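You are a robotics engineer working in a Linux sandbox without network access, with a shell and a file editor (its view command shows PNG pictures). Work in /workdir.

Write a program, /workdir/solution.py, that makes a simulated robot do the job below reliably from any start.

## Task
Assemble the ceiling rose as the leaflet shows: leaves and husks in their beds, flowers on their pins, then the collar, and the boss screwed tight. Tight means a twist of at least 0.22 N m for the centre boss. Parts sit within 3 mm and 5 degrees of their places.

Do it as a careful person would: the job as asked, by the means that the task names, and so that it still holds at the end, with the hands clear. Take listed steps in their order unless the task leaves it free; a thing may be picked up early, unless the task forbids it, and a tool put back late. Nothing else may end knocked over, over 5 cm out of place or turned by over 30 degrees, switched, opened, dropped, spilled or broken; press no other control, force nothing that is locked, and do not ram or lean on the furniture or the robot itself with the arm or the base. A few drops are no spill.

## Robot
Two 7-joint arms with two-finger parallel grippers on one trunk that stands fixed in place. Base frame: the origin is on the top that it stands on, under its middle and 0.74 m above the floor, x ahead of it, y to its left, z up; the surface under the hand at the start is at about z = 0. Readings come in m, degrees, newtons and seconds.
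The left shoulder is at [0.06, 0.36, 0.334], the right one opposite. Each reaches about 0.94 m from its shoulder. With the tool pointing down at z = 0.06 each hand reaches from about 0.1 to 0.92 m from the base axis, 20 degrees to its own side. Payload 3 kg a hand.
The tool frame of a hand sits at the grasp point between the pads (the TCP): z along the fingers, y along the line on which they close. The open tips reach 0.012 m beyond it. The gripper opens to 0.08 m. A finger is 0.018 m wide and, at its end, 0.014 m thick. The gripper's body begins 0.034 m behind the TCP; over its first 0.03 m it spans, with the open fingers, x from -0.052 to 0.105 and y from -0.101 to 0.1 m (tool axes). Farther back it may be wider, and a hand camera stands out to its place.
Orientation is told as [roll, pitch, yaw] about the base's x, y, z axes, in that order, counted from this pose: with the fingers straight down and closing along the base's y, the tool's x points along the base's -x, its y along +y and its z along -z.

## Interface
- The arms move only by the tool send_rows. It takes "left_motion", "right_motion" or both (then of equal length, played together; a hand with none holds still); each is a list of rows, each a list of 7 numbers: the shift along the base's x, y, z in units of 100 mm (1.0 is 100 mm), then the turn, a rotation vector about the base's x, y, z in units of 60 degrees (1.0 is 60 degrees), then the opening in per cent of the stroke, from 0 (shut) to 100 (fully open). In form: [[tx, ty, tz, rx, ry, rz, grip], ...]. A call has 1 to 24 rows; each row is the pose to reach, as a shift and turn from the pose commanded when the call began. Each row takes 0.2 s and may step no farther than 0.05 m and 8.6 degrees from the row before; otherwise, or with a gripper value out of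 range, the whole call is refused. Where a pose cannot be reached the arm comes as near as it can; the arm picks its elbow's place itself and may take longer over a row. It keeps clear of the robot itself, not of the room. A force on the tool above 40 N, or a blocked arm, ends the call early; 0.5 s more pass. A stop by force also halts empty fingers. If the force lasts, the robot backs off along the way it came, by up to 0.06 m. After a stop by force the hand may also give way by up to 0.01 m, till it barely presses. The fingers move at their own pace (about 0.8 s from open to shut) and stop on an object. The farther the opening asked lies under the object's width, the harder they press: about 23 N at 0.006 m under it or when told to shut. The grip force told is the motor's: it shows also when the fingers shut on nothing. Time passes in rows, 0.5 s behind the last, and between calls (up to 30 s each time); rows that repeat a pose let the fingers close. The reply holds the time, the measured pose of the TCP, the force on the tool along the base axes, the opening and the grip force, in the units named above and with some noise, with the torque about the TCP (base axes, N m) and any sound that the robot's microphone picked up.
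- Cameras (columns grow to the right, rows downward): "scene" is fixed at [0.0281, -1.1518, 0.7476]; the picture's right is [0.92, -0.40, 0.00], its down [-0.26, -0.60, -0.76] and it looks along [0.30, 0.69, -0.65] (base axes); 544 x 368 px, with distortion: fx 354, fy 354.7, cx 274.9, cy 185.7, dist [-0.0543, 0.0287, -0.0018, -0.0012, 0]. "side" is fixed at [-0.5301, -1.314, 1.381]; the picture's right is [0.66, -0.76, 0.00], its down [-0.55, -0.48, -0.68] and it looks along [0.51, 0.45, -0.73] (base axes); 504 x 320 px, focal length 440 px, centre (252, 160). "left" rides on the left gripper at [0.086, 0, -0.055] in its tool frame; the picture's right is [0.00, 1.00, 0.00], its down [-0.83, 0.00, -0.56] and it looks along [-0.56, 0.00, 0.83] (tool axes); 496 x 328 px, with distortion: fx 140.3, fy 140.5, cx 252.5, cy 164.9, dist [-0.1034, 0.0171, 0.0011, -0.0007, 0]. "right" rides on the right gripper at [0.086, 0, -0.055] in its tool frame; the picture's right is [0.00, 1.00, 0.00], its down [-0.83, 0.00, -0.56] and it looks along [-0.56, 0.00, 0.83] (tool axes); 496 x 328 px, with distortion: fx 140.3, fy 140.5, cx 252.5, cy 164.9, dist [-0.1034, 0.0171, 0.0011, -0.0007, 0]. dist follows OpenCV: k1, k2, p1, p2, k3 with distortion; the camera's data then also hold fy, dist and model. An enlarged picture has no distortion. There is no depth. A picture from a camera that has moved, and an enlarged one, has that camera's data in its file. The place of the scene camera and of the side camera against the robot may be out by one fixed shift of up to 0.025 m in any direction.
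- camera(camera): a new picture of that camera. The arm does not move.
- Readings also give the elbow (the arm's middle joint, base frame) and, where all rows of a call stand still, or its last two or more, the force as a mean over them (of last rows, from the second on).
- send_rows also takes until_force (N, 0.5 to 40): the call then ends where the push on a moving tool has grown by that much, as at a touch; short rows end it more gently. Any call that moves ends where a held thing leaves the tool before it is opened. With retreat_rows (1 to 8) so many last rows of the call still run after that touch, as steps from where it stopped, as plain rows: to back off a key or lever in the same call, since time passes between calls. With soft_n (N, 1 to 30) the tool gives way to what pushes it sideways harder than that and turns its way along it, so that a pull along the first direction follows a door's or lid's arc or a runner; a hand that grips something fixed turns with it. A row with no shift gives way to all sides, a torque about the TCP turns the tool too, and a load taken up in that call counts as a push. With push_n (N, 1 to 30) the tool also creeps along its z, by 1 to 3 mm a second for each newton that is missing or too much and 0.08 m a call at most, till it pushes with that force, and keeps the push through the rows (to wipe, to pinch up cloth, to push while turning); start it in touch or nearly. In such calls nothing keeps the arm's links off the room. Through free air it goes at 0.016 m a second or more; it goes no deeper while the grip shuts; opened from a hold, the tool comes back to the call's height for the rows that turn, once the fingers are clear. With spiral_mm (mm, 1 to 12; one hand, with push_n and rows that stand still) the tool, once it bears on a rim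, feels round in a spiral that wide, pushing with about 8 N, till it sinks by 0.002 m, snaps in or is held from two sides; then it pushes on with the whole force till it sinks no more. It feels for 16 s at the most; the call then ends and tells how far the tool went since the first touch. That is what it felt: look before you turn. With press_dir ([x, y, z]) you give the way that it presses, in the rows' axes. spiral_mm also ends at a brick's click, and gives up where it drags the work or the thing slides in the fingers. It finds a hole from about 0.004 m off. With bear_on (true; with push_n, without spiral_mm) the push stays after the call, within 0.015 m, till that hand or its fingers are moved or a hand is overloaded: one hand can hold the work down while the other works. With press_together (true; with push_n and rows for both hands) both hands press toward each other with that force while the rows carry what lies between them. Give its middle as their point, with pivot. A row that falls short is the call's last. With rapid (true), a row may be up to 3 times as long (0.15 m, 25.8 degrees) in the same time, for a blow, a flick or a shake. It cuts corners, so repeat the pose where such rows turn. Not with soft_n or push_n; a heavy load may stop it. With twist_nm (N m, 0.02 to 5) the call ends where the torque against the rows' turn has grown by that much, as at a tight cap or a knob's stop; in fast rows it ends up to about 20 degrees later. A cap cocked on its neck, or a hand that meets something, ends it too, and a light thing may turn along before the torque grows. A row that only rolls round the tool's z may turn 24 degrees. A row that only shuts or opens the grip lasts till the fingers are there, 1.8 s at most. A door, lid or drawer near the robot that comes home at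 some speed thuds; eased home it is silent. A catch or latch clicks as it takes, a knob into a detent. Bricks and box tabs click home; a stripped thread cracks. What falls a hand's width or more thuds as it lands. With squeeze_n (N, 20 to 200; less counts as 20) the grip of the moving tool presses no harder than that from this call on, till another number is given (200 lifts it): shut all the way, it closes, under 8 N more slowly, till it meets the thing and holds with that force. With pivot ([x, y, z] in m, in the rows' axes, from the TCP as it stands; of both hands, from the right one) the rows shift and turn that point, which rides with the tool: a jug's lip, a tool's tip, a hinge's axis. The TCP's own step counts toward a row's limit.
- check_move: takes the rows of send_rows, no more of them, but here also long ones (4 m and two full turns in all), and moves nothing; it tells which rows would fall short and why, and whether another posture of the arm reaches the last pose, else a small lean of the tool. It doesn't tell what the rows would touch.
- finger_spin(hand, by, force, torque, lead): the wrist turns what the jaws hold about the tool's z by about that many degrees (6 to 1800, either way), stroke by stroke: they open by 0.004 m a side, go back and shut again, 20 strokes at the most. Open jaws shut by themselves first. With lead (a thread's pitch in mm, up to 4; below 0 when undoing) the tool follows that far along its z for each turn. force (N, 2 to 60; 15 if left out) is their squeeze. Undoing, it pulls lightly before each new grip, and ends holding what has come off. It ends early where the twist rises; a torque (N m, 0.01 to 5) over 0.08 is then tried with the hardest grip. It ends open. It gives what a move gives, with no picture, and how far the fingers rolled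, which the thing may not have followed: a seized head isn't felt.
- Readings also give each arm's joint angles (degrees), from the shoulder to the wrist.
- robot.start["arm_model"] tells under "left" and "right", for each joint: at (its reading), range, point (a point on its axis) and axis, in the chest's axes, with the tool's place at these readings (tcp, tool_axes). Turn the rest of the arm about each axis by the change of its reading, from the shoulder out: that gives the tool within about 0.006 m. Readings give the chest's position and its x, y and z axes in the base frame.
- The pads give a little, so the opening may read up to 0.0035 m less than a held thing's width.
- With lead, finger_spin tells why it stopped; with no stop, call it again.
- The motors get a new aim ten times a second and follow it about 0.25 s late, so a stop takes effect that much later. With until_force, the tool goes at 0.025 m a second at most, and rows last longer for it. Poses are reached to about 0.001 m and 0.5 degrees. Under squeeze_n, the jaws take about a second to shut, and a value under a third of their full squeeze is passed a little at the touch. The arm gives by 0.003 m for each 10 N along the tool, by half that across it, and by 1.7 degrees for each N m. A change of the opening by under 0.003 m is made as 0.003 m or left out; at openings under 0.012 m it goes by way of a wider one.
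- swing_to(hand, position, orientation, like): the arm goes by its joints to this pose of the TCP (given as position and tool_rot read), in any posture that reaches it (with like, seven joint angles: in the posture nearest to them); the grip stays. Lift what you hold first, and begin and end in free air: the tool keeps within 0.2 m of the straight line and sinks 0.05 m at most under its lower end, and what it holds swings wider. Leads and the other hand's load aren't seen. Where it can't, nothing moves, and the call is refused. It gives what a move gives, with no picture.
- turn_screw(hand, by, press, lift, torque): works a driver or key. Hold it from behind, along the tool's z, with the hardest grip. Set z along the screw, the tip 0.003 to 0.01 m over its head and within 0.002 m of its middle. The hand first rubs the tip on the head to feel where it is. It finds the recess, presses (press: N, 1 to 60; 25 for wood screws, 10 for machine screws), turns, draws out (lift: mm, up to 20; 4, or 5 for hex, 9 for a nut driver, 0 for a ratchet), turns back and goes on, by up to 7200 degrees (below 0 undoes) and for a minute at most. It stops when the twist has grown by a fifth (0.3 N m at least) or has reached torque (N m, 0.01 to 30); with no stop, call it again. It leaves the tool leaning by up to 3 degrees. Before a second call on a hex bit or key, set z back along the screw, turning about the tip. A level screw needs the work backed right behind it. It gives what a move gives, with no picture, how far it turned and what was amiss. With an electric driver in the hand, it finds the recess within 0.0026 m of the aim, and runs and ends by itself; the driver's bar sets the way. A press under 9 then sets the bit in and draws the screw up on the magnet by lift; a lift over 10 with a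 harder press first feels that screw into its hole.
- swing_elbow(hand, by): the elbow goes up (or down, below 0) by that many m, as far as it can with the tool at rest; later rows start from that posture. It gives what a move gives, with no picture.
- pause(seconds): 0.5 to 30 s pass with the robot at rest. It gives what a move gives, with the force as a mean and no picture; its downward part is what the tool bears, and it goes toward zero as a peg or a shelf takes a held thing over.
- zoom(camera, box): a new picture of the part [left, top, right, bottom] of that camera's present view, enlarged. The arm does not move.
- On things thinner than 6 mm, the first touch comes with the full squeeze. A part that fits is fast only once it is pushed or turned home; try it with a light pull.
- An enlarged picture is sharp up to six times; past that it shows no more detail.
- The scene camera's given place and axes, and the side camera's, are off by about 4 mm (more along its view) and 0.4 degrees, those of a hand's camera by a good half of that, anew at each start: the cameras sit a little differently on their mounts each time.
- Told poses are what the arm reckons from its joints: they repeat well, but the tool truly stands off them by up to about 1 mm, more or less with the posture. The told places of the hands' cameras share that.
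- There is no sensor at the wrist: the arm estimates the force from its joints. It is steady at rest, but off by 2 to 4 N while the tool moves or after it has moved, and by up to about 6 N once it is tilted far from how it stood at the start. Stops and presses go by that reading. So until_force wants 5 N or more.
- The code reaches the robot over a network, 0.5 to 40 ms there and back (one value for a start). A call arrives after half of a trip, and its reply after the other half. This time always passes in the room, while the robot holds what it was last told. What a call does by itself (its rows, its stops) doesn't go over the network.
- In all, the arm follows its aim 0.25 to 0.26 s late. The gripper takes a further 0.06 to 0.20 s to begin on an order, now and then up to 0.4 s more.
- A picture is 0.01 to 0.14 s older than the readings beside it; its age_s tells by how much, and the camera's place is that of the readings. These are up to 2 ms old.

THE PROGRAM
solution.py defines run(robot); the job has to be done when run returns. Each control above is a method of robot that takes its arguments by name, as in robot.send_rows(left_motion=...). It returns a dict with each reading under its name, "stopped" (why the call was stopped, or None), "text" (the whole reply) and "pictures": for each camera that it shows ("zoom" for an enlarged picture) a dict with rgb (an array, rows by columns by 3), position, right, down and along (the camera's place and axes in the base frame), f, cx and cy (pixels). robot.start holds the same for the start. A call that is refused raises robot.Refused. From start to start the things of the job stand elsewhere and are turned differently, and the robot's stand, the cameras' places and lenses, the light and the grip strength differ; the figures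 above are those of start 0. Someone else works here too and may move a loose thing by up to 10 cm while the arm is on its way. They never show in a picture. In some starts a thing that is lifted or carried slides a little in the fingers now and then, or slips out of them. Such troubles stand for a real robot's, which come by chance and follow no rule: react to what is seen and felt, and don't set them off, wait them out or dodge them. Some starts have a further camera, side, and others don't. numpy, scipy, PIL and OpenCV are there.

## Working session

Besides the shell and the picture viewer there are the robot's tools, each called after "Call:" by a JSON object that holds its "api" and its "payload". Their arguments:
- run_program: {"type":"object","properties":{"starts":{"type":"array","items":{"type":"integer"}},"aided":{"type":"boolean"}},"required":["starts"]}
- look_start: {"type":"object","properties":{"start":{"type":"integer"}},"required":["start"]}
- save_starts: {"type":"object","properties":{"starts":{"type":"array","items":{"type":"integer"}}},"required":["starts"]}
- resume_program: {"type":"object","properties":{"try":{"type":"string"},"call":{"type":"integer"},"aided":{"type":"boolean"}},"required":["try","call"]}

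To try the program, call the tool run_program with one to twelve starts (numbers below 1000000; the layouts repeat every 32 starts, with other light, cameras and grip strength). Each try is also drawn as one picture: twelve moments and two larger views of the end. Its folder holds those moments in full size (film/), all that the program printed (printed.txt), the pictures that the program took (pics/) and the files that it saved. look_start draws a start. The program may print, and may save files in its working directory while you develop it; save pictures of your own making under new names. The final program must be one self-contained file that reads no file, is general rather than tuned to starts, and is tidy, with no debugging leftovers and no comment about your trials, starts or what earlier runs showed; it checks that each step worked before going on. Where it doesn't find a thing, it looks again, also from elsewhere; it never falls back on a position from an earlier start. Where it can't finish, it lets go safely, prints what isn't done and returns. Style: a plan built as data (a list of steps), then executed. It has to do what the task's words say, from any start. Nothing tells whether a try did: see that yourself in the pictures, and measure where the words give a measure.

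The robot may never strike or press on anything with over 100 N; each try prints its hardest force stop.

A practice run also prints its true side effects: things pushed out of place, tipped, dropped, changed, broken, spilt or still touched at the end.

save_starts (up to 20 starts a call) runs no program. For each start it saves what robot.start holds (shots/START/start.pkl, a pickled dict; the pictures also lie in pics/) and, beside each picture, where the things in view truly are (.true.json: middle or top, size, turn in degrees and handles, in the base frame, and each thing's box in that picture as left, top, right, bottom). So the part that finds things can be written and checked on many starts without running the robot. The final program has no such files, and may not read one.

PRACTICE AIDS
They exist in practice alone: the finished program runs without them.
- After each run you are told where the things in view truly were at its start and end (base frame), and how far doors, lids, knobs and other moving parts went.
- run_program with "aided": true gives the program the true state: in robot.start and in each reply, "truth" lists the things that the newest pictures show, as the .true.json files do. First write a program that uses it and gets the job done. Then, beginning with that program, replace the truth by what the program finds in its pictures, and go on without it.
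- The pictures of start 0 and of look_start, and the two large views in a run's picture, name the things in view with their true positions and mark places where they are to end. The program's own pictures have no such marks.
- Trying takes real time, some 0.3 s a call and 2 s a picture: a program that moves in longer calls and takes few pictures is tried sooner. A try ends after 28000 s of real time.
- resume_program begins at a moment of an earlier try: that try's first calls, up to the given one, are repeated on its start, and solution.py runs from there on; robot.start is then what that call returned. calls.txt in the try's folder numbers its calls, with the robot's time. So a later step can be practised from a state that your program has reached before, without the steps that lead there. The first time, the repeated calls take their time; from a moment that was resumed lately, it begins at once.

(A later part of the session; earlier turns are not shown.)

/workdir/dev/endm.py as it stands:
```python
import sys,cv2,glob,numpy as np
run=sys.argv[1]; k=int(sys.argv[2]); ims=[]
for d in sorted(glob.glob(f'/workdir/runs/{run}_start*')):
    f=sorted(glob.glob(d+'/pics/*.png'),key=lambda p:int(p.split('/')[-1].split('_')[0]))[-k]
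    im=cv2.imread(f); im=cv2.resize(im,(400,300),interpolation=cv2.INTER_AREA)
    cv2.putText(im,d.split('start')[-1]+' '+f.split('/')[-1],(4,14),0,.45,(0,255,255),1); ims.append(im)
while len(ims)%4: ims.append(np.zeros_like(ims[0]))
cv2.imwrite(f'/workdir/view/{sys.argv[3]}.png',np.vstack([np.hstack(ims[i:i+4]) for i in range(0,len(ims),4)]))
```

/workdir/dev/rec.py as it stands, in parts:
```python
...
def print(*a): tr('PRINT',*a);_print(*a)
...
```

Call:
{"api": "run_program", "payload": {"starts": [222,223,224,225,226,227,228,229,230,231,233,234]}}

```text
start 222: the program ran to its end; ended at 1192 s after 668 calls; force stops 0; side effects: none; picture: runs/036_start222/film.png
truly, at the start (base frame, m): rose backplate middle [0.354, 0.099, 0.041], turned -90.0 degrees; long plaster leaf middle [0.211, 0.303, 0.01], turned 169.0 degrees; small plaster husk middle [0.235, -0.196, 0.011], turned 147.0 degrees; plaster flower middle [0.493, -0.404, 0.008], turned 68.0 degrees; long plaster leaf middle [0.318, 0.413, 0.01], turned -149.0 degrees; small plaster husk middle [0.21, -0.322, 0.011], turned -41.0 degrees; plaster flower middle [0.291, -0.4, 0.008], turned 169.0 degrees; long plaster leaf middle [0.43, 0.55, 0.01], turned -35.0 degrees; small plaster husk middle [0.582, -0.172, 0.011], turned 35.0 degrees; plaster flower middle [0.374, -0.105, 0.008], turned 42.0 degrees; long plaster leaf middle [0.358, 0.299, 0.01], turned -7.0 degrees; small plaster husk middle [0.442, -0.127, 0.011], turned -111.0 degrees; plaster flower middle [0.115, -0.078, 0.008], turned -47.0 degrees; long plaster leaf middle [0.499, 0.375, 0.01], turned -177.0 degrees; small plaster husk middle [0.32, -0.12, 0.011], turned 67.0 degrees; plaster flower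 middle [0.409, -0.203, 0.008], turned -88.0 degrees
truly, at the end (base frame, m): rose backplate middle [0.353, 0.099, 0.041], turned -90.0 degrees; long plaster leaf middle [0.425, 0.058, 0.032], turned -30.0 degrees; small plaster husk middle [0.275, 0.098, 0.033], turned -179.0 degrees; plaster flower middle [0.416, -0.007, 0.03], turned 30.0 degrees; long plaster leaf middle [0.352, 0.181, 0.032], turned 90.0 degrees; small plaster husk middle [0.314, 0.03, 0.033], turned -120.0 degrees; plaster flower middle [0.477, 0.1, 0.03], turned 31.0 degrees; long plaster leaf middle [0.353, 0.016, 0.032], turned -90.0 degrees; small plaster husk middle [0.432, 0.099, 0.033], turned 1.0 degrees; plaster flower middle [0.414, 0.206, 0.03], turned -89.0 degrees; long plaster leaf middle [0.425, 0.141, 0.032], turned 31.0 degrees; small plaster husk middle [0.313, 0.167, 0.033], turned 120.0 degrees; plaster flower middle [0.292, 0.205, 0.03], turned -90.0 degrees; long plaster leaf middle [0.282, 0.139, 0.032], turned 151.0 degrees; small plaster husk middle [0.392, 0.167, 0.033], turned 60.0 degrees; plaster flower middle [0.23, 0.099, 0.03], turned -90.0 degrees
The rose is assembled.

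start 223: the program ran to its end; ended at 1245 s after 697 calls; force stops 0; side effects: none; picture: runs/036_start223/film.png
truly, at the start (base frame, m): rose backplate middle [0.334, 0.165, 0.041], turned -87.0 degrees; long plaster leaf middle [0.337, 0.39, 0.01], turned 21.0 degrees; small plaster husk middle [0.294, -0.158, 0.011], turned -70.0 degrees; plaster flower middle [0.403, -0.049, 0.008], turned -125.0 degrees; long plaster leaf middle [0.375, 0.496, 0.01], turned 10.0 degrees; small plaster husk middle [0.64, -0.071, 0.011], turned -42.0 degrees; plaster flower middle [0.268, -0.274, 0.008], turned 146.0 degrees; long plaster leaf middle [0.172, 0.501, 0.01], turned 169.0 degrees; small plaster husk middle [0.473, -0.035, 0.011], turned 97.0 degrees; plaster flower middle [0.389, -0.128, 0.008], turned 5.0 degrees; long plaster leaf middle [0.407, 0.597, 0.01], turned -89.0 degrees; small plaster husk middle [0.609, -0.137, 0.011], turned 163.0 degrees; plaster flower middle [0.346, -0.055, 0.008], turned -95.0 degrees; long plaster leaf middle [0.561, 0.456, 0.01], turned 164.0 degrees; small plaster husk middle [0.563, -0.26, 0.011], turned -151.0 degrees; plaster flower middle [0.284, -0.039, 0.008], turned -64.0 degrees
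truly, at the end (base frame, m): rose backplate middle [0.334, 0.165, 0.041], turned -87.0 degrees; long plaster leaf middle [0.408, 0.128, 0.032], turned -27.0 degrees; small plaster husk middle [0.37, 0.236, 0.033], turned 63.0 degrees; plaster flower middle [0.457, 0.172, 0.03], turned 93.0 degrees; long plaster leaf middle [0.404, 0.209, 0.032], turned 33.0 degrees; small plaster husk middle [0.377, 0.099, 0.033], turned -57.0 degrees; plaster flower middle [0.402, 0.062, 0.03], turned -87.0 degrees; long plaster leaf middle [0.338, 0.082, 0.032], turned -86.0 degrees; small plaster husk middle [0.255, 0.161, 0.033], turned -177.0 degrees; plaster flower middle [0.278, 0.055, 0.03], turned -87.0 degrees; long plaster leaf middle [0.261, 0.202, 0.032], turned 153.0 degrees; small plaster husk middle [0.29, 0.232, 0.033], turned 124.0 degrees; plaster flower middle [0.267, 0.269, 0.03], turned -87.0 degrees; long plaster leaf middle [0.329, 0.246, 0.032], turned 94.0 degrees; small plaster husk middle [0.299, 0.095, 0.033], turned -117.0 degrees; plaster flower middle [0.389, 0.276, 0.03], turned -146.0 degrees
fit leaf 3: the left arm does not reach down there
fit leaf 6: a leaf has escaped the fingers
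The rose is assembled.

start 224: the program ran to its end; ended at 1196 s after 649 calls; force stops 0; side effects: none; picture: runs/036_start224/film.png
truly, at the start (base frame, m): rose backplate middle [0.334, -0.403, 0.041], turned -178.0 degrees; long plaster leaf middle [0.287, -0.2, 0.01], turned -4.0 degrees; small plaster husk middle [0.365, -0.605, 0.011], turned 48.0 degrees; plaster flower middle [0.463, -0.687, 0.008], turned 164.0 degrees; long plaster leaf middle [0.329, -0.1, 0.01], turned 51.0 degrees; small plaster husk middle [0.677, -0.727, 0.011], turned -123.0 degrees; plaster flower middle [0.288, -0.608, 0.008], turned -71.0 degrees; long plaster leaf middle [0.217, -0.032, 0.01], turned 78.0 degrees; small plaster husk middle [0.402, -0.888, 0.011], turned 85.0 degrees; plaster flower middle [0.074, -0.509, 0.008], turned 170.0 degrees; long plaster leaf middle [0.445, -0.205, 0.01], turned 1.0 degrees; small plaster husk middle [0.482, -0.612, 0.011], turned -138.0 degrees; plaster flower middle [0.16, -0.746, 0.008], turned 97.0 degrees; long plaster leaf middle [0.497, -0.111, 0.01], turned 2.0 degrees; small plaster husk middle [0.413, -0.741, 0.011], turned 89.0 degrees; plaster flower middle [0.32, -0.803, 0.008], turned 12.0 degrees
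truly, at the end (base frame, m): rose backplate middle [0.333, -0.403, 0.041], turned -178.0 degrees; long plaster leaf middle [0.372, -0.331, 0.032], turned 62.0 degrees; small plaster husk middle [0.401, -0.361, 0.033], turned 31.0 degrees; plaster flower middle [0.337, -0.525, 0.03], turned -179.0 degrees; long plaster leaf middle [0.29, -0.334, 0.032], turned 122.0 degrees; small plaster husk middle [0.402, -0.44, 0.033], turned -28.0 degrees; plaster flower middle [0.438, -0.337, 0.03], turned -58.0 degrees; long plaster leaf middle [0.377, -0.472, 0.032], turned -58.0 degrees; small plaster husk middle [0.266, -0.444, 0.033], turned -148.0 degrees; plaster flower middle [0.33, -0.279, 0.03], turned -58.0 degrees; long plaster leaf middle [0.416, -0.4, 0.032], turned 2.0 degrees; small plaster husk middle [0.336, -0.481, 0.033], turned -88.0 degrees; plaster flower middle [0.229, -0.467, 0.03], turned 122.0 degrees; long plaster leaf middle [0.293, -0.475, 0.032], turned -118.0 degrees; small plaster husk middle [0.263, -0.365, 0.033], turned 151.0 degrees; plaster flower middle [0.442, -0.461, 0.03], turned -58.0 degrees
The rose is assembled.

start 225: the program ran to its end; ended at 1129 s after 598 calls; force stops 0; side effects: none; picture: runs/036_start225/film.png
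truly, at the start (base frame, m): rose backplate middle [0.334, -0.406, 0.041], turned -89.0 degrees; long plaster leaf middle [0.209, -0.009, 0.01], turned -63.0 degrees; small plaster husk middle [0.086, -0.526, 0.011], turned 42.0 degrees; plaster flower middle [0.371, -0.645, 0.008], turned 30.0 degrees; long plaster leaf middle [0.316, -0.165, 0.01], turned -27.0 degrees; small plaster husk middle [0.271, -0.714, 0.011], turned -35.0 degrees; plaster flower middle [0.33, -0.891, 0.008], turned 89.0 degrees; long plaster leaf middle [0.421, 0.016, 0.01], turned -153.0 degrees; small plaster husk middle [0.187, -0.774, 0.011], turned 123.0 degrees; plaster flower middle [0.151, -0.696, 0.008], turned -175.0 degrees; long plaster leaf middle [0.453, -0.189, 0.01], turned 0.0 degrees; small plaster husk middle [0.559, -0.616, 0.011], turned -12.0 degrees; plaster flower middle [0.568, -0.705, 0.008], turned -19.0 degrees; long plaster leaf middle [0.445, -0.13, 0.01], turned 0.0 degrees; small plaster husk middle [0.471, -0.914, 0.011], turned 131.0 degrees; plaster flower middle [0.333, -0.733, 0.008], turned -143.0 degrees
truly, at the end (base frame, m): rose backplate middle [0.333, -0.406, 0.041], turned -89.0 degrees; long plaster leaf middle [0.264, -0.448, 0.032], turned -149.0 degrees; small plaster husk middle [0.293, -0.338, 0.033], turned 121.0 degrees; plaster flower middle [0.457, -0.402, 0.03], turned 31.0 degrees; long plaster leaf middle [0.404, -0.363, 0.032], turned 31.0 degrees; small plaster husk middle [0.295, -0.476, 0.033], turned -118.0 degrees; plaster flower middle [0.398, -0.511, 0.03], turned -28.0 degrees; long plaster leaf middle [0.335, -0.488, 0.032], turned -89.0 degrees; small plaster husk middle [0.374, -0.473, 0.033], turned -58.0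 degrees; plaster flower middle [0.269, -0.3, 0.03], turned -148.0 degrees; long plaster leaf middle [0.407, -0.445, 0.032], turned -29.0 degrees; small plaster husk middle [0.372, -0.337, 0.033], turned 61.0 degrees; plaster flower middle [0.275, -0.515, 0.03], turned -29.0 degrees; long plaster leaf middle [0.331, -0.323, 0.032], turned 91.0 degrees; small plaster husk middle [0.254, -0.408, 0.033], turned -178.0 degrees; plaster flower middle [0.21, -0.409, 0.03], turned -148.0 degrees
The rose is assembled.

start 226: the program ran to its end; ended at 1179 s after 643 calls; force stops 0; side effects: none; picture: runs/036_start226/film.png
truly, at the start (base frame, m): rose backplate middle [0.331, 0.201, 0.041], turned -90.0 degrees; long plaster leaf middle [0.166, 0.465, 0.01], turned -125.0 degrees; small plaster husk middle [0.496, -0.123, 0.011], turned -50.0 degrees; plaster flower middle [0.422, -0.189, 0.008], turned -102.0 degrees; long plaster leaf middle [0.283, 0.471, 0.01], turned -31.0 degrees; small plaster husk middle [0.484, -0.029, 0.011], turned 177.0 degrees; plaster flower middle [0.315, -0.189, 0.008], turned -12.0 degrees; long plaster leaf middle [0.338, 0.638, 0.01], turned 71.0 degrees; small plaster husk middle [0.171, -0.01, 0.011], turned 78.0 degrees; plaster flower middle [0.197, -0.145, 0.008], turned -176.0 degrees; long plaster leaf middle [0.433, 0.411, 0.01], turned 1.0 degrees; small plaster husk middle [0.258, -0.037, 0.011], turned 116.0 degrees; plaster flower middle [0.156, -0.209, 0.008], turned 154.0 degrees; long plaster leaf middle [0.488, 0.486, 0.01], turned -8.0 degrees; small plaster husk middle [0.552, -0.052, 0.011], turned 11.0 degrees; plaster flower middle [0.401, -0.051, 0.008], turned -38.0 degrees
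truly, at the end (base frame, m): rose backplate middle [0.331, 0.201, 0.041], turned -90.0 degrees; long plaster leaf middle [0.332, 0.119, 0.032], turned -89.0 degrees; small plaster husk middle [0.292, 0.132, 0.033], turned -120.0 degrees; plaster flower middle [0.393, 0.094, 0.03], turned -29.0 degrees; long plaster leaf middle [0.403, 0.242, 0.032], turned 31.0 degrees; small plaster husk middle [0.41, 0.202, 0.033], turned 0.0 degrees; plaster flower middle [0.268, 0.307, 0.03], turned -29.0 degrees; long plaster leaf middle [0.261, 0.16, 0.032], turned -150.0 degrees; small plaster husk middle [0.291, 0.269, 0.033], turned 120.0 degrees; plaster flower middle [0.392, 0.307, 0.03], turned -90.0 degrees; long plaster leaf middle [0.403, 0.159, 0.032], turned -30.0 degrees; small plaster husk middle [0.37, 0.269, 0.033], turned 59.0 degrees; plaster flower middle [0.209, 0.199, 0.03], turned 151.0 degrees; long plaster leaf middle [0.33, 0.284, 0.032], turned 91.0 degrees; small plaster husk middle [0.253, 0.2, 0.033], turned -179.0 degrees; plaster flower middle [0.454, 0.201, 0.03], turned 30.0 degrees
The rose is assembled.

start 227: the program ran to its end; ended at 1437 s after 771 calls; force stops 0; side effects: none; picture: runs/036_start227/film.png
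truly, at the start (base frame, m): rose backplate middle [0.331, 0.051, 0.041], turned -177.0 degrees; long plaster leaf middle [0.246, 0.364, 0.01], turned -150.0 degrees; small plaster husk middle [0.195, -0.239, 0.011], turned -164.0 degrees; plaster flower middle [0.365, -0.149, 0.008], turned -172.0 degrees; long plaster leaf middle [0.448, 0.551, 0.01], turned -172.0 degrees; small plaster husk middle [0.667, -0.246, 0.011], turned -146.0 degrees; plaster flower middle [0.087, -0.235, 0.008], turned -78.0 degrees; long plaster leaf middle [0.199, 0.488, 0.01], turned -35.0 degrees; small plaster husk middle [0.175, -0.168, 0.011], turned 64.0 degrees; plaster flower middle [0.296, -0.183, 0.008], turned -177.0 degrees; long plaster leaf middle [0.409, 0.282, 0.01], turned -8.0 degrees; small plaster husk middle [0.584, -0.267, 0.011], turned -120.0 degrees; plaster flower middle [0.572, -0.153, 0.008], turned -110.0 degrees; long plaster leaf middle [0.39, 0.374, 0.01], turned 180.0 degrees; small plaster husk middle [0.49, -0.154, 0.011], turned 107.0 degrees; plaster flower middle [0.174, -0.313, 0.008], turned 71.0 degrees
truly, at the end (base frame, m): rose backplate middle [0.33, 0.051, 0.041], turned -177.0 degrees; long plaster leaf middle [0.294, -0.022, 0.032], turned -117.0 degrees; small plaster husk middle [0.4, 0.015, 0.033], turned -27.0 degrees; plaster flower middle [0.433, 0.118, 0.03], turned -57.0 degrees; long plaster leaf middle [0.248, 0.047, 0.032], turned -177.0 degrees; small plaster husk middle [0.335, -0.028, 0.033], turned -85.0 degrees; plaster flower middle [0.44, -0.005, 0.03], turned 62.0 degrees; long plaster leaf middle [0.375, -0.019, 0.032], turned -57.0 degrees; small plaster husk middle [0.26, 0.087, 0.033], turned 150.0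 degrees; plaster flower middle [0.324, 0.174, 0.03], turned -117.0 degrees; long plaster leaf middle [0.412, 0.056, 0.032], turned 3.0 degrees; small plaster husk middle [0.265, 0.008, 0.033], turned -147.0 degrees; plaster flower middle [0.228, -0.015, 0.03], turned -116.0 degrees; long plaster leaf middle [0.368, 0.125, 0.032], turned 63.0 degrees; small plaster husk middle [0.396, 0.095, 0.033], turned 33.0 degrees; plaster flower middle [0.337, -0.071, 0.03], turned 3.0 degrees
fit leaf 3: the left arm does not reach down there
fit flower 6: the left arm does not reach down there
fit flower 6: the right arm does not reach down there
fit flower 6: the left arm does not reach down there
fit flower 6: the right arm finds no free way
fit flower 6: the left arm does not reach down there
The rose is assembled.

start 228: the program ran to its end; ended at 1222 s after 653 calls; force stops 0; side effects: none; picture: runs/036_start228/film.png
truly, at the start (base frame, m): rose backplate middle [0.345, -0.339, 0.041], turned -88.0 degrees; long plaster leaf middle [0.333, 0.128, 0.01], turned 95.0 degrees; small plaster husk middle [0.173, -0.755, 0.011], turned -98.0 degrees; plaster flower middle [0.137, -0.643, 0.008], turned -12.0 degrees; long plaster leaf middle [0.076, -0.166, 0.01], turned -76.0 degrees; small plaster husk middle [0.371, -0.583, 0.011], turned 105.0 degrees; plaster flower middle [0.273, -0.604, 0.008], turned 132.0 degrees; long plaster leaf middle [0.223, -0.031, 0.01], turned -40.0 degrees; small plaster husk middle [0.373, -0.642, 0.011], turned 60.0 degrees; plaster flower middle [0.251, -0.537, 0.008], turned -172.0 degrees; long plaster leaf middle [0.41, -0.042, 0.01], turned 159.0 degrees; small plaster husk middle [0.531,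 -0.594, 0.011], turned 166.0 degrees; plaster flower middle [0.439, -0.604, 0.008], turned 89.0 degrees; long plaster leaf middle [0.469, 0.101, 0.01], turned -86.0 degrees; small plaster husk middle [0.493, -0.694, 0.011], turned 85.0 degrees; plaster flower middle [0.405, -0.703, 0.008], turned 139.0 degrees
truly, at the end (base frame, m): rose backplate middle [0.345, -0.339, 0.041], turned -88.0 degrees; long plaster leaf middle [0.273, -0.3, 0.032], turned 152.0 degrees; small plaster husk middle [0.386, -0.405, 0.033], turned -58.0 degrees; plaster flower middle [0.222, -0.344, 0.03], turned 93.0 degrees; long plaster leaf middle [0.276, -0.382, 0.032], turned -148.0 degrees; small plaster husk middle [0.423, -0.337, 0.033], turned 2.0 degrees; plaster flower middle [0.28, -0.234, 0.03], turned -148.0 degrees; long plaster leaf middle [0.414, -0.297, 0.032], turned 32.0 degrees; small plaster husk middle [0.303, -0.272, 0.033], turned 122.0 degrees; plaster flower middle [0.404, -0.23, 0.03], turned -28.0 degrees; long plaster leaf middle [0.417, -0.377, 0.032], turned -28.0 degrees; small plaster husk middle [0.383, -0.269, 0.033], turned 62.0 degrees; plaster flower middle [0.469, -0.335, 0.03], turned 32.0 degrees; long plaster leaf middle [0.342, -0.256, 0.032], turned 92.0 degrees; small plaster husk middle [0.308, -0.408, 0.033], turned -118.0 degrees; plaster flower middle [0.287, -0.448, 0.03], turned 152.0 degrees
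The rose is assembled.

start 229: the program ran to its end; ended at 1323 s after 723 calls; force stops 0; side effects: none; picture: runs/036_start229/film.png
truly, at the start (base frame, m): rose backplate middle [0.292, 0.137, 0.041], turned -86.0 degrees; long plaster leaf middle [0.268, 0.35, 0.01], turned 10.0 degrees; small plaster husk middle [0.388, -0.213, 0.011], turned -178.0 degrees; plaster flower middle [0.212, -0.166, 0.008], turned 34.0 degrees; long plaster leaf middle [0.265, 0.426, 0.01], turned 1.0 degrees; small plaster husk middle [0.373, -0.08, 0.011], turned -144.0 degrees; plaster flower middle [0.325, -0.14, 0.008], turned -100.0 degrees; long plaster leaf middle [0.255, 0.49, 0.01], turned 0.0 degrees; small plaster husk middle [0.393, -0.151, 0.011], turned 27.0 degrees; plaster flower middle [0.295, -0.077, 0.008], turned 79.0 degrees; long plaster leaf middle [0.098, 0.533, 0.01], turned -3.0 degrees; small plaster husk middle [0.255, -0.225, 0.011], turned -175.0 degrees; plaster flower middle [0.458, -0.163, 0.008], turned -72.0 degrees; long plaster leaf middle [0.461, 0.403, 0.01], turned -3.0 degrees; small plaster husk middle [0.13, -0.145, 0.011], turned 163.0 degrees; plaster flower middle [0.393, -0.269, 0.008], turned -1.0 degrees
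truly, at the end (base frame, m): rose backplate middle [0.291, 0.136, 0.041], turned -86.0 degrees; long plaster leaf middle [0.365, 0.099, 0.032], turned -26.0 degrees; small plaster husk middle [0.335, 0.071, 0.033], turned -56.0 degrees; plaster flower middle [0.223, 0.238, 0.03], turned -26.0 degrees; long plaster leaf middle [0.218, 0.173, 0.032], turned 154.0 degrees; small plaster husk middle [0.37, 0.141, 0.033], turned 4.0 degrees; plaster flower middle [0.346, 0.247, 0.03], turned -26.0 degrees; long plaster leaf middle [0.223, 0.091, 0.032], turned -146.0 degrees; small plaster husk middle [0.212, 0.132, 0.033], turned -176.0 degrees; plaster flower middle [0.415, 0.144, 0.03], turned -86.0 degrees; long plaster leaf middle [0.297, 0.054, 0.032], turned -86.0 degrees; small plaster husk middle [0.257, 0.066, 0.033], turned -117.0 degrees; plaster flower middle [0.168, 0.129, 0.03], turned -87.0 degrees; long plaster leaf middle [0.359, 0.181, 0.032], turned 34.0 degrees; small plaster husk middle [0.248, 0.202, 0.033], turned 123.0 degrees; plaster flower middle [0.237, 0.026, 0.03], turned 93.0 degrees
fit leaf 1: a leaf has slipped out of the fingers
fit flower 5: a flower does not sit in its place
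The rose is assembled.

start 230: the program ran to its end; ended at 1173 s after 653 calls; force stops 0; side effects: none; picture: runs/036_start230/film.png
truly, at the start (base frame, m): rose backplate middle [0.285, -0.103, 0.041], turned -175.0 degrees; long plaster leaf middle [0.305, 0.1, 0.01], turned 0.0 degrees; small plaster husk middle [0.379, -0.612, 0.011], turned -77.0 degrees; plaster flower middle [0.477, -0.407, 0.008], turned -36.0 degrees; long plaster leaf middle [0.401, 0.334, 0.01], turned -143.0 degrees; small plaster husk middle [0.299, -0.485, 0.011], turned -163.0 degrees; plaster flower middle [0.178, -0.344, 0.008], turned -10.0 degrees; long plaster leaf middle [0.184, 0.25, 0.01], turned 158.0 degrees; small plaster husk middle [0.488, -0.191, 0.011], turned -73.0 degrees; plaster flower middle [0.247, -0.394, 0.008], turned -99.0 degrees; long plaster leaf middle [0.433, 0.102, 0.01], turned -1.0 degrees; small plaster husk middle [0.555, -0.488, 0.011], turned 76.0 degrees; plaster flower middle [0.486, -0.339, 0.008], turned -145.0 degrees; long plaster leaf middle [0.401, 0.208, 0.01], turned 24.0 degrees; small plaster husk middle [0.318, -0.341, 0.011], turned -84.0 degrees; plaster flower middle [0.448, -0.646, 0.008], turned -48.0 degrees
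truly, at the end (base frame, m): rose backplate middle [0.285, -0.102, 0.041], turned -175.0 degrees; long plaster leaf middle [0.367, -0.096, 0.032], turned 4.0 degrees; small plaster husk middle [0.356, -0.136, 0.033], turned -25.0 degrees; plaster flower middle [0.184, -0.172, 0.03], turned 125.0 degrees; long plaster leaf middle [0.203, -0.109, 0.032], turned -176.0 degrees; small plaster husk middle [0.214, -0.068, 0.033], turned 155.0 degrees; plaster flower middle [0.396, -0.155, 0.03], turned -56.0 degrees; long plaster leaf middle [0.331, -0.17, 0.032], turned -55.0 degrees; small plaster husk middle [0.35, -0.058, 0.033], turned 34.0 degrees; plaster flower middle [0.275, 0.02, 0.03], turned -55.0 degrees; long plaster leaf middle [0.32, -0.029, 0.032], turned 64.0 degrees; small plaster husk middle [0.292, -0.181, 0.033], turned -85.0 degrees; plaster flower middle [0.386, -0.032, 0.03], turned 125.0 degrees; long plaster leaf middle [0.239, -0.036, 0.032], turned 125.0 degrees; small plaster husk middle [0.279, -0.024, 0.033], turned 94.0 degrees; plaster flower middle [0.295, -0.225, 0.03], turned 5.0 degrees
fit leaf 2: a leaf has slipped out of the fingers
The rose is assembled.

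start 231: the program ran to its end; ended at 1204 s after 638 calls; force stops 0; side effects: none; picture: runs/036_start231/film.png
truly, at the start (base frame, m): rose backplate middle [0.332, -0.335, 0.041], turned -90.0 degrees; long plaster leaf middle [0.305, -0.127, 0.01], turned 171.0 degrees; small plaster husk middle [0.309, -0.867, 0.011], turned 18.0 degrees; plaster flower middle [0.277, -0.775, 0.008], turned 84.0 degrees; long plaster leaf middle [0.21, -0.054, 0.01], turned -3.0 degrees; small plaster husk middle [0.343, -0.792, 0.011], turned -178.0 degrees; plaster flower middle [0.441, -0.725, 0.008], turned 40.0 degrees; long plaster leaf middle [0.446, 0.12, 0.01], turned -108.0 degrees; small plaster husk middle [0.674, -0.616, 0.011], turned 28.0 degrees; plaster flower middle [0.245, -0.554, 0.008], turned -133.0 degrees; long plaster leaf middle [0.408, -0.028, 0.01], turned 31.0 degrees; small plaster husk middle [0.449, -0.529, 0.011], turned 108.0 degrees; plaster flower middle [0.436, -0.601, 0.008], turned 66.0 degrees; long plaster leaf middle [0.237, 0.086, 0.01], turned -153.0 degrees; small plaster husk middle [0.598, -0.699, 0.011], turned -16.0 degrees; plaster flower middle [0.268, -0.636, 0.008], turned -99.0 degrees
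truly, at the end (base frame, m): rose backplate middle [0.332, -0.335, 0.041], turned -90.0 degrees; long plaster leaf middle [0.403, -0.293, 0.032], turned 30.0 degrees; small plaster husk middle [0.293, -0.403, 0.033], turned -120.0 degrees; plaster flower middle [0.455, -0.335, 0.03], turned -90.0 degrees; long plaster leaf middle [0.332, -0.254, 0.032], turned 90.0 degrees; small plaster husk middle [0.293, -0.266, 0.033], turned 120.0 degrees; plaster flower middle [0.394, -0.441, 0.03], turned 90.0 degrees; long plaster leaf middle [0.403, -0.376, 0.032], turned -31.0 degrees; small plaster husk middle [0.411, -0.335, 0.033], turned 0.0 degrees; plaster flower middle [0.394, -0.229, 0.03], turned -90.0 degrees; long plaster leaf middle [0.262, -0.294, 0.032], turned 150.0 degrees; small plaster husk middle [0.372, -0.267, 0.033], turned 59.0 degrees; plaster flower middle [0.271, -0.229, 0.03], turned -90.0 degrees; long plaster leaf middle [0.262, -0.376, 0.032], turned -150.0 degrees; small plaster husk middle [0.372, -0.403, 0.033], turned -60.0 degrees; plaster flower middle [0.209, -0.335, 0.03], turned -30.0 degrees
fit husk 6: a husk has to be taken another way
The rose is assembled.

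start 233: the program ran to its end; ended at 1087 s after 614 calls; force stops 0; side effects: none; picture: runs/036_start233/film.png
truly, at the start (base frame, m): rose backplate middle [0.343, 0.096, 0.041], turned -91.0 degrees; long plaster leaf middle [0.252, 0.302, 0.01], turned 166.0 degrees; small plaster husk middle [0.516, -0.234, 0.011], turned 2.0 degrees; plaster flower middle [0.398, -0.127, 0.008], turned -157.0 degrees; long plaster leaf middle [0.31, 0.411, 0.01], turned -126.0 degrees; small plaster husk middle [0.448, -0.348, 0.011], turned -83.0 degrees; plaster flower middle [0.371, -0.207, 0.008], turned -14.0 degrees; long plaster leaf middle [0.259, 0.534, 0.01], turned -32.0 degrees; small plaster husk middle [0.311, -0.269, 0.011], turned 70.0 degrees; plaster flower middle [0.329, -0.331, 0.008], turned -146.0 degrees; long plaster leaf middle [0.456, 0.292, 0.01], turned 3.0 degrees; small plaster husk middle [0.468, -0.103, 0.011], turned -37.0 degrees; plaster flower middle [0.125, -0.221, 0.008], turned 74.0 degrees; long plaster leaf middle [0.427, 0.372, 0.01], turned -4.0 degrees; small plaster husk middle [0.342, -0.145, 0.011], turned -89.0 degrees; plaster flower middle [0.645, -0.19, 0.008], turned 21.0 degrees
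truly, at the end (base frame, m): rose backplate middle [0.343, 0.096, 0.041], turned -91.0 degrees; long plaster leaf middle [0.344, 0.178, 0.032], turned 89.0 degrees; small plaster husk middle [0.382, 0.028, 0.033], turned -60.0 degrees; plaster flower middle [0.405, 0.202, 0.03], turned -31.0 degrees; long plaster leaf middle [0.273, 0.137, 0.032], turned 150.0 degrees; small plaster husk middle [0.421, 0.095, 0.033], turned 0.0 degrees; plaster flower middle [0.28, -0.011, 0.03], turned 90.0 degrees; long plaster leaf middle [0.414, 0.053, 0.032], turned -30.0 degrees; small plaster husk middle [0.264, 0.096, 0.033], turned 179.0 degrees; plaster flower middle [0.467, 0.095, 0.03], turned 29.0 degrees; long plaster leaf middle [0.415, 0.137, 0.032], turned 29.0 degrees; small plaster husk middle [0.383, 0.164, 0.033], turned 60.0 degrees; plaster flower middle [0.219, 0.098, 0.03], turned -31.0 degrees; long plaster leaf middle [0.271, 0.056, 0.032], turned -151.0 degrees; small plaster husk middle [0.305, 0.164, 0.033], turned 120.0 degrees; plaster flower middle [0.404, -0.012, 0.03], turned 90.0 degrees
fit flower 5: a flower has to be taken another way
The rose is assembled.

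start 234: the program ran to its end; ended at 1137 s after 617 calls; force stops 0; side effects: none; picture: runs/036_start234/film.png
truly, at the start (base frame, m): rose backplate middle [0.321, -0.41, 0.041], turned -91.0 degrees; long plaster leaf middle [0.153, -0.17, 0.01], turned -111.0 degrees; small plaster husk middle [0.295, -0.671, 0.011], turned 164.0 degrees; plaster flower middle [0.127, -0.656, 0.008], turned -104.0 degrees; long plaster leaf middle [0.294, -0.182, 0.01], turned -104.0 degrees; small plaster husk middle [0.49, -0.611, 0.011], turned -96.0 degrees; plaster flower middle [0.344, -0.817, 0.008], turned 135.0 degrees; long plaster leaf middle [0.292, -0.003, 0.01], turned -106.0 degrees; small plaster husk middle [0.6, -0.775, 0.011], turned 166.0 degrees; plaster flower middle [0.376, -0.629, 0.008], turned 144.0 degrees; long plaster leaf middle [0.445, -0.2, 0.01], turned 0.0 degrees; small plaster husk middle [0.183, -0.77, 0.011], turned -82.0 degrees; plaster flower middle [0.487, -0.703, 0.008], turned 158.0 degrees; long plaster leaf middle [0.49, -0.136, 0.01], turned -173.0 degrees; small plaster husk middle [0.573, -0.695, 0.011], turned 171.0 degrees; plaster flower middle [0.44, -0.611, 0.008], turned -68.0 degrees
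truly, at the end (base frame, m): rose backplate middle [0.321, -0.41, 0.041], turned -91.0 degrees; long plaster leaf middle [0.32, -0.493, 0.032], turned -91.0 degrees; small plaster husk middle [0.282, -0.342, 0.033], turned 119.0 degrees; plaster flower middle [0.258, -0.516, 0.03], turned -91.0 degrees; long plaster leaf middle [0.322, -0.329, 0.032], turned 89.0 degrees; small plaster husk middle [0.362, -0.342, 0.033], turned 59.0 degrees; plaster flower middle [0.444, -0.411, 0.03], turned 89.0 degrees; long plaster leaf middle [0.249, -0.451, 0.032], turned -151.0 degrees; small plaster husk middle [0.399, -0.412, 0.033], turned -1.0 degrees; plaster flower middle [0.261, -0.303, 0.03], turned -90.0 degrees; long plaster leaf middle [0.393, -0.37, 0.032], turned 29.0 degrees; small plaster husk middle [0.28, -0.479, 0.033], turned -121.0 degrees; plaster flower middle [0.381, -0.518, 0.03], turned 30.0 degrees; long plaster leaf middle [0.25, -0.369, 0.032], turned 150.0 degrees; small plaster husk middle [0.36, -0.48, 0.033], turned -61.0 degrees; plaster flower middle [0.384, -0.304, 0.03], turned -31.0 degrees
The rose is assembled.
```

```bash
cd /workdir/dev; python endm.py 036 1 e1
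```

```text
(no output)
```

View /workdir/view/e1.png

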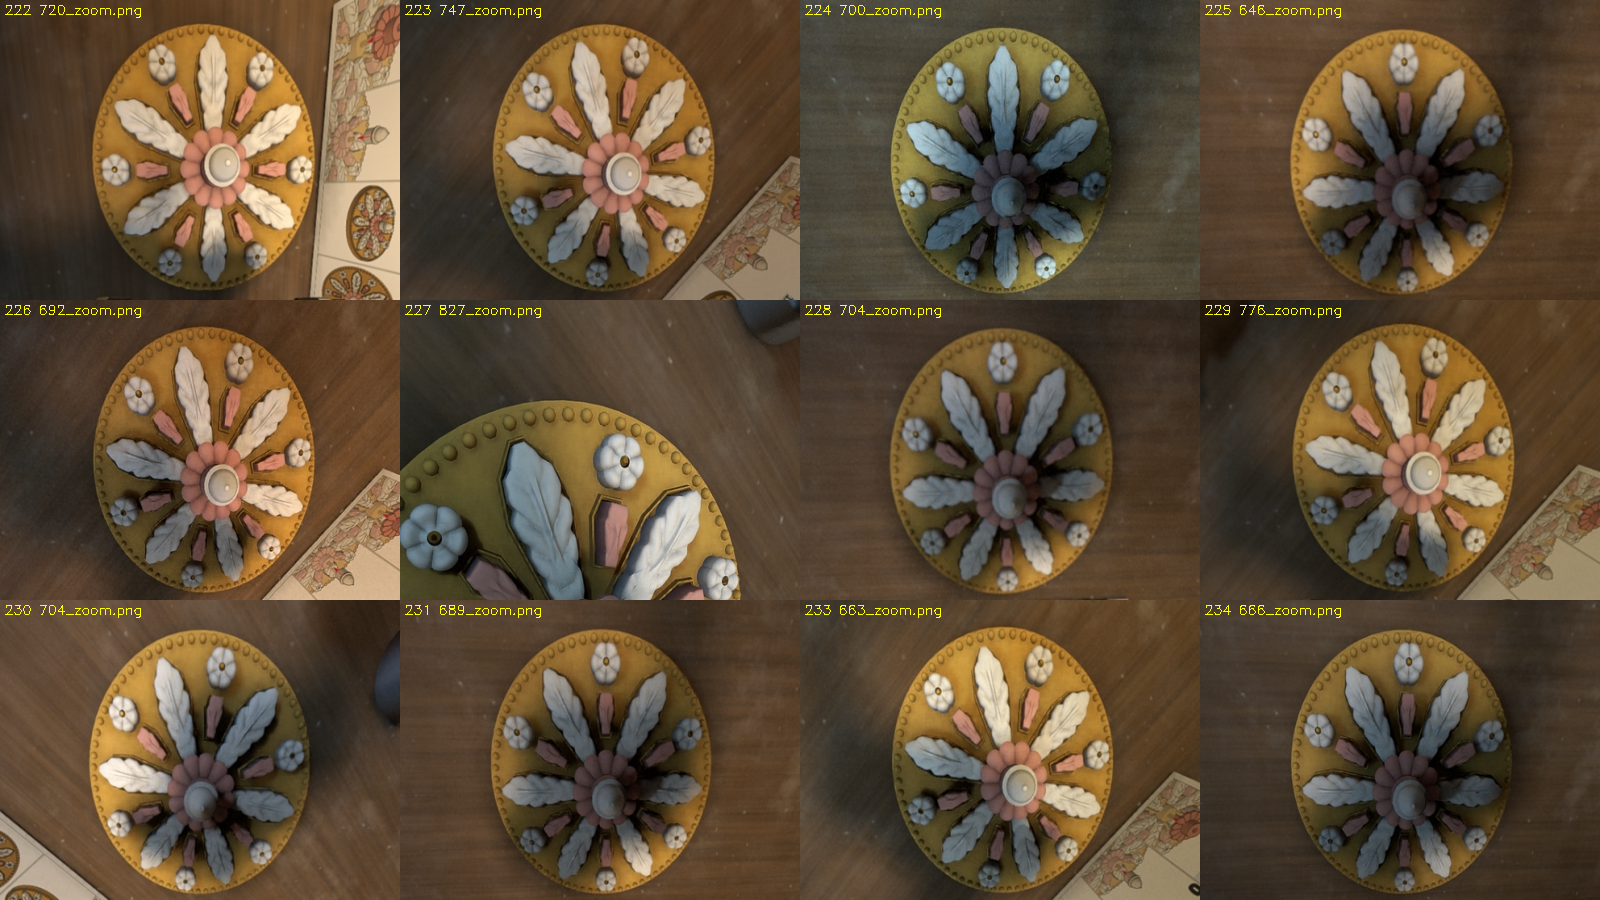

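```bash
cd /workdir/dev; python - <<'E'
import glob
f=sorted(glob.glob('/workdir/runs/036_start227/pics/*.png'),key=lambda p:int(p.split('/')[-1].split('_')[0]))[-6:]
print([x.split('/')[-1] for x in f])
import cv2,numpy as np
ims=[cv2.resize(cv2.imread(x),(496,328)) for x in f]
cv2.imwrite('/workdir/view/a.png',np.vstack([np.hstack(ims[:3]),np.hstack(ims[3:])]))
E
cat > meas.py <<'E'
import sys,numpy as np
# each line: start, plate x y turn, then leaf/husk/flower in turn as x y turn (mm, degrees)
for line in sys.stdin:
    v=[float(t) for t in line.replace(';',' ').split()]
    if not v: continue
    s,p,rest=v[0],v[1:4],np.reshape(v[4:],(-1,3)); wd=wa=0
    for i,(x,y,a) in enumerate(rest):
        r,o=[(82,0),(79,30),(123,30)][i%3]
        b=p[2]+o+60*np.arange(6)
        d=np.hypot(p[0]+r*np.cos(np.radians(b))-x,p[1]+r*np.sin(np.radians(b))-y);k=d.argmin()
        da=abs((a-b[k]+180)%360-180) if i%3<2 else abs((a-p[2]+30)%60-30)
        wd=max(wd,d[k]);wa=max(wa,da)
    print(int(s),len(rest),'parts: worst %.1f mm, %.0f deg'%(wd,wa))
E
python meas.py <<'E'
222 353 99 -90;425 58 -30;275 98 -179;416 -7 30;352 181 90;314 30 -120;477 100 31;353 16 -90;432 99 1;414 206 -89;425 141 31;313 167 120;292 205 -90;282 139 151;392 167 60;230 99 -90
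223 334 165 -87;408 128 -27;370 236 63;457 172 93;404 209 33;377 99 -57;402 62 -87;338 82 -86;255 161 -177;278 55 -87;261 202 153;290 232 124;267 269 -87;329 246 94;299 95 -117;389 276 -146
224 333 -403 -178;372 -331 62;401 -361 31;337 -525 -179;290 -334 122;402 -440 -28;438 -337 -58;377 -472 -58;266 -444 -148;330 -279 -58;416 -400 2;336 -481 -88;229 -467 122;293 -475 -118;263 -365 151;442 -461 -58
225 333 -406 -89;264 -448 -149;293 -338 121;457 -402 31;404 -363 31;295 -476 -118;398 -511 -28;335 -488 -89;374 -473 -58;269 -300 -148;407 -445 -29;372 -337 61;275 -515 -29;331 -323 91;254 -408 -178;210 -409 -148
226 331 201 -90;332 119 -89;292 132 -120;393 94 -29;403 242 31;410 202 0;268 307 -29;261 160 -150;291 269 120;392 307 -90;403 159 -30;370 269 59;209 199 151;330 284 91;253 200 -179;454 201 30
227 330 51 -177;294 -22 -117;400 15 -27;433 118 -57;248 47 -177;335 -28 -85;440 -5 62;375 -19 -57;260 87 150;324 174 -117;412 56 3;265 8 -147;228 -15 -116;368 125 63;396 95 33;337 -71 3
228 345 -339 -88;273 -300 152;386 -405 -58;222 -344 93;276 -382 -148;423 -337 2;280 -234 -148;414 -297 32;303 -272 122;404 -230 -28;417 -377 -28;383 -269 62;469 -335 32;342 -256 92;308 -408 -118;287 -448 152
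229 291 136 -86;365 99 -26;335 71 -56;223 238 -26;218 173 154;370 141 4;346 247 -26;223 91 -146;212 132 -176;415 144 -86;297 54 -86;257 66 -117;168 129 -87;359 181 34;248 202 123;237 26 93
230 285 -102 -175;367 -96 4;356 -136 -25;184 -172 125;203 -109 -176;214 -68 155;396 -155 -56;331 -170 -55;350 -58 34;275 20 -55;320 -29 64;292 -181 -85;386 -32 125;239 -36 125;279 -24 94;295 -225 5
231 332 -335 -90;403 -293 30;293 -403 -120;455 -335 -90;332 -254 90;293 -266 120;394 -441 90;403 -376 -31;411 -335 0;394 -229 -90;262 -294 150;372 -267 59;271 -229 -90;262 -376 -150;372 -403 -60;209 -335 -30
233 343 96 -91;344 178 89;382 28 -60;405 202 -31;273 137 150;421 95 0;280 -11 90;414 53 -30;264 96 179;467 95 29;415 137 29;383 164 60;219 98 -31;271 56 -151;305 164 120;404 -12 90
234 321 -410 -91;320 -493 -91;282 -342 119;258 -516 -91;322 -329 89;362 -342 59;444 -411 89;249 -451 -151;399 -412 -1;261 -303 -90;393 -370 29;280 -479 -121;381 -518 30;250 -369 150;360 -480 -61;384 -304 -31
E
cat rec.py; cat build.sh
```

```text
['808_zoom.png', '811_zoom.png', '815_zoom.png', '821_zoom.png', '824_zoom.png', '827_zoom.png']
222 15 parts: worst 1.6 mm, 1 deg
223 15 parts: worst 1.6 mm, 1 deg
224 15 parts: worst 1.7 mm, 1 deg
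225 15 parts: worst 2.4 mm, 1 deg
226 15 parts: worst 2.2 mm, 1 deg
227 15 parts: worst 1.5 mm, 3 deg
228 15 parts: worst 1.6 mm, 1 deg
229 15 parts: worst 1.6 mm, 1 deg
230 15 parts: worst 1.6 mm, 1 deg
231 15 parts: worst 1.0 mm, 1 deg
233 15 parts: worst 1.6 mm, 1 deg
234 15 parts: worst 1.4 mm, 1 deg


# ---- development recorder
import pickle,sys,time,traceback
LOG=[];TR=[];_S={}
np.set_printoptions(suppress=True,precision=1,linewidth=200)
def tr(*a): TR.append(f"{_S['job'].arms[0].readings['time_s']:.0f}s #{_S.get('n',0)} "+' '.join(str(x) for x in a))
def _wrap(cls,name,after=None,before=None):
    f=getattr(cls,name)
    def g(self,*a,**k):
        b=before(self,*a,**k) if before else None
        r=f(self,*a,**k)
        if after: after(self,r,b,*a,**k)
        return r
    setattr(cls,name,g)
def _state():
    sc=_S['job'].scene
    return dict(mounts={a.side:a.mount for a in _S['job'].arms},casts={a.side:a.cast for a in _S['job'].arms},plate=sc.plate,leaflet=sc.leaflet,loose=[(p.kind.name,p.pose) for p in sc.loose],filled=[(p.kind.name,p.offset) for p in sc.filled])
class _Rob:
    def __init__(s,r): s._r=r;s.start=r.start;s.Refused=r.Refused
    def __getattr__(s,n):
        def f(**k):
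            _S['n']=_S.get('n',0)+1
            try: r=getattr(s._r,n)(**k)
            except s.Refused as e: tr('REFUSED',n,str(e)[:150],np.array(k.get('like',[])));raise
            if n=='zoom': _S['pic']=r['pictures']['zoom'];_S['truth']=r.get('truth')
            x=[l for l in r['text'].split('\n') if not l.startswith(('left_','right_','left joints','right joints','chest','time','every row','stops so far','stopped in'))]
            if n=='check_move' and 'short' in r['text']: tr('SHORT',r['text'][:400].replace('\n',' '),{a.side:(a.read('joint angles').tolist(),(a.pose[:3,3]/MM).round().tolist()) for a in _S['job'].arms if a.side+'_motion' in k})
            elif n!='zoom' and (x or r.get('stopped')): tr(n,str(r.get('stopped'))[:95],x)
            return r
        return f
def _pic(arm,v,b,*a,**k):
    tag='<'.join([f.name for f in traceback.extract_stack()[-3::-1] if f.name!='g'][:4])
    LOG.append(dict(tag=tag,side=arm.side,pic=_S['pic'],mount=arm.mount,cast=arm.cast,hidden=np.packbits(v.hidden),tool=arm.pose,gap=float(arm.read('finger_gap')),load=arm.load and (arm.load.kind.name,arm.load.pose),points=a[0],truth=_S['truth'],n=_S['n'],q={s:arm.readings[s+'_joint angles'] for s in SIDES},**_state()))
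_wrap(Arm,'picture',_pic)
_wrap(Job,'__init__',lambda s,*a:_S.update(job=s))
_wrap(Job,'check_camera',lambda s,r,b,side:tr('mount',side,s.arms[SIDES.index(side)].mount.round(2).tolist(),s.scene.plate[:2,3]/MM,round(heading(s.scene.plate[:,0]),2)))
_wrap(Job,'survey',lambda s,*a:tr('survey',[sum(p.kind is k for p in s.scene.loose) for k in KINDS]))
_wrap(Job,'choose',lambda s,m,*a:tr('==',m.part.kind.name,m.arm.side,m.part.pose[:2,3]/MM,'->',m.goal[:3,3]/MM,'pitch',round(np.degrees(np.arcsin(m.pick.way[-1][2,0]))),f'ASKEW {tilt(m.part.pose):.0f} w{m.grasp.width/MM:.0f}'*int(m.part.askew()),'ROUGH'*(m.grasp.onset is not m.grasp.pose),'cost',round(m.cost,1)))
_wrap(Job,'note_load',lambda s,r,b,arm,*a,**k:tr(f' load p{len(LOG)-1}',r,step_between(np.eye(4),arm.load.pose@inverse(b)),'gap',arm.read('finger_gap')/MM),lambda s,arm,*a,**k:arm.load.pose)
_wrap(Job,'note_plate',lambda s,r,b,*a:tr(f' plate p{len(LOG)-1}',step_between(b,s.scene.plate)[[0,1,2,5]]),lambda s,*a:s.scene.plate)
_wrap(Job,'lower',lambda s,r,b,arm,pose,*a:tr(' lower',r,(arm.pose[:3,3]-pose[:3,3])/MM,'F',arm.read('force')-b),lambda s,arm,*a:arm.read('force'))
_wrap(Arm,'set_fingers',lambda s,r,b,o:o==0 and tr(' shut',s.read('finger_gap')/MM,s.read('gripper_force')))
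_wrap(Scene,'sits_right',lambda s,r,b,p,pl:p.kind is pl.kind and apart(p.pose,s.due(pl).pose)<.02 and (not r or sys._getframe(2).f_code.co_name!='check_place') and tr(f' SEATED {pl.kind.name} p{len(LOG)-1}',s.misfit(p,pl),'' if r else 'WRONG'))
_wrap(Planner,'way_aside',lambda s,r,b,arms,arm,ld,*a:sys._getframe(2).f_code.co_name=='set_aside' and r and tr(' aside',r.way[-1][:3,3]/MM,'tool tilt',round(180-tilt(r.way[-1])),'part tilt',round(tilt(r.way[-1]@ld.pose)),'cost',round(r.cost,1)))
_fs=find_stray
def find_stray(V,k,spot,kn):
    p,m=_fs(V,k,spot,kn);tr(f' STRAY p{len(LOG)-1}',len(V),k.name,spot/MM,'->',p.middle()/MM,'tilt',round(tilt(p.pose)),'merit',round(m,2));return p,m
_wrap(Job,'note_part',lambda s,r,b,arm,p:tr(f' part p{len(LOG)-1}',step_between(p.pose,r.pose)[[0,1,5]]))
_run=run;_print=print
def print(*a): tr('PRINT',*a);_print(*a)
def run(robot):
    try:
        _run(_Rob(robot))
        if 'extra' in globals(): extra(_S['job'])
    except Exception: tr('CRASH',traceback.format_exc());_print('CRASH',traceback.format_exc()[-150:])
    finally:
        tr('cpu',round(time.process_time()));pickle.dump(LOG,open('log.pkl','wb'));open('trace.txt','w').write('\n'.join(TR)+'\n')
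#!/bin/bash
# build.sh [extra files appended for development]
cd /workdir/dev; cat src/*.py "$@" > ../solution.py; python -m py_compile ../solution.py && rm -rf ../__pycache__; wc -l ../solution.py
```

View /workdir/view/a.png

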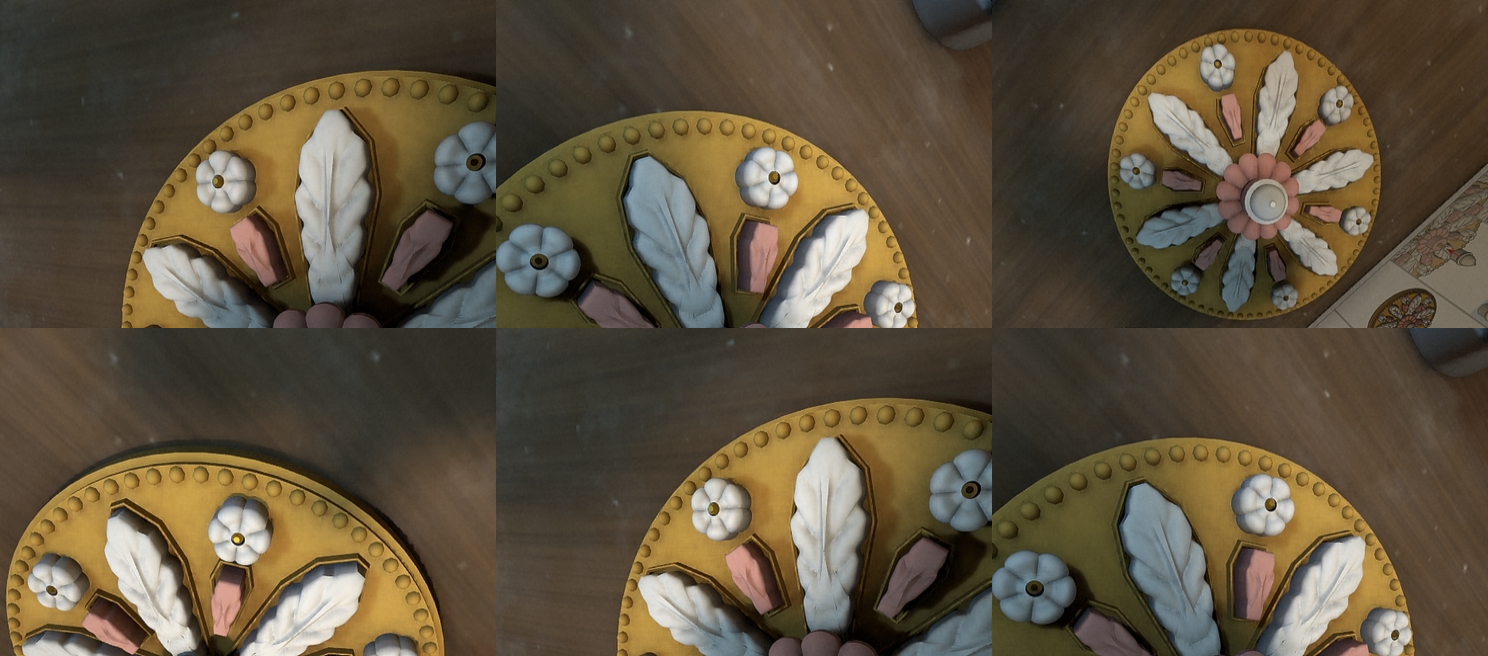

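```bash
cd /workdir/dev; cp ../solution.py /tmp/solution_v25.py; ./build.sh rec.py
```

```text
2053 ../solution.py
```

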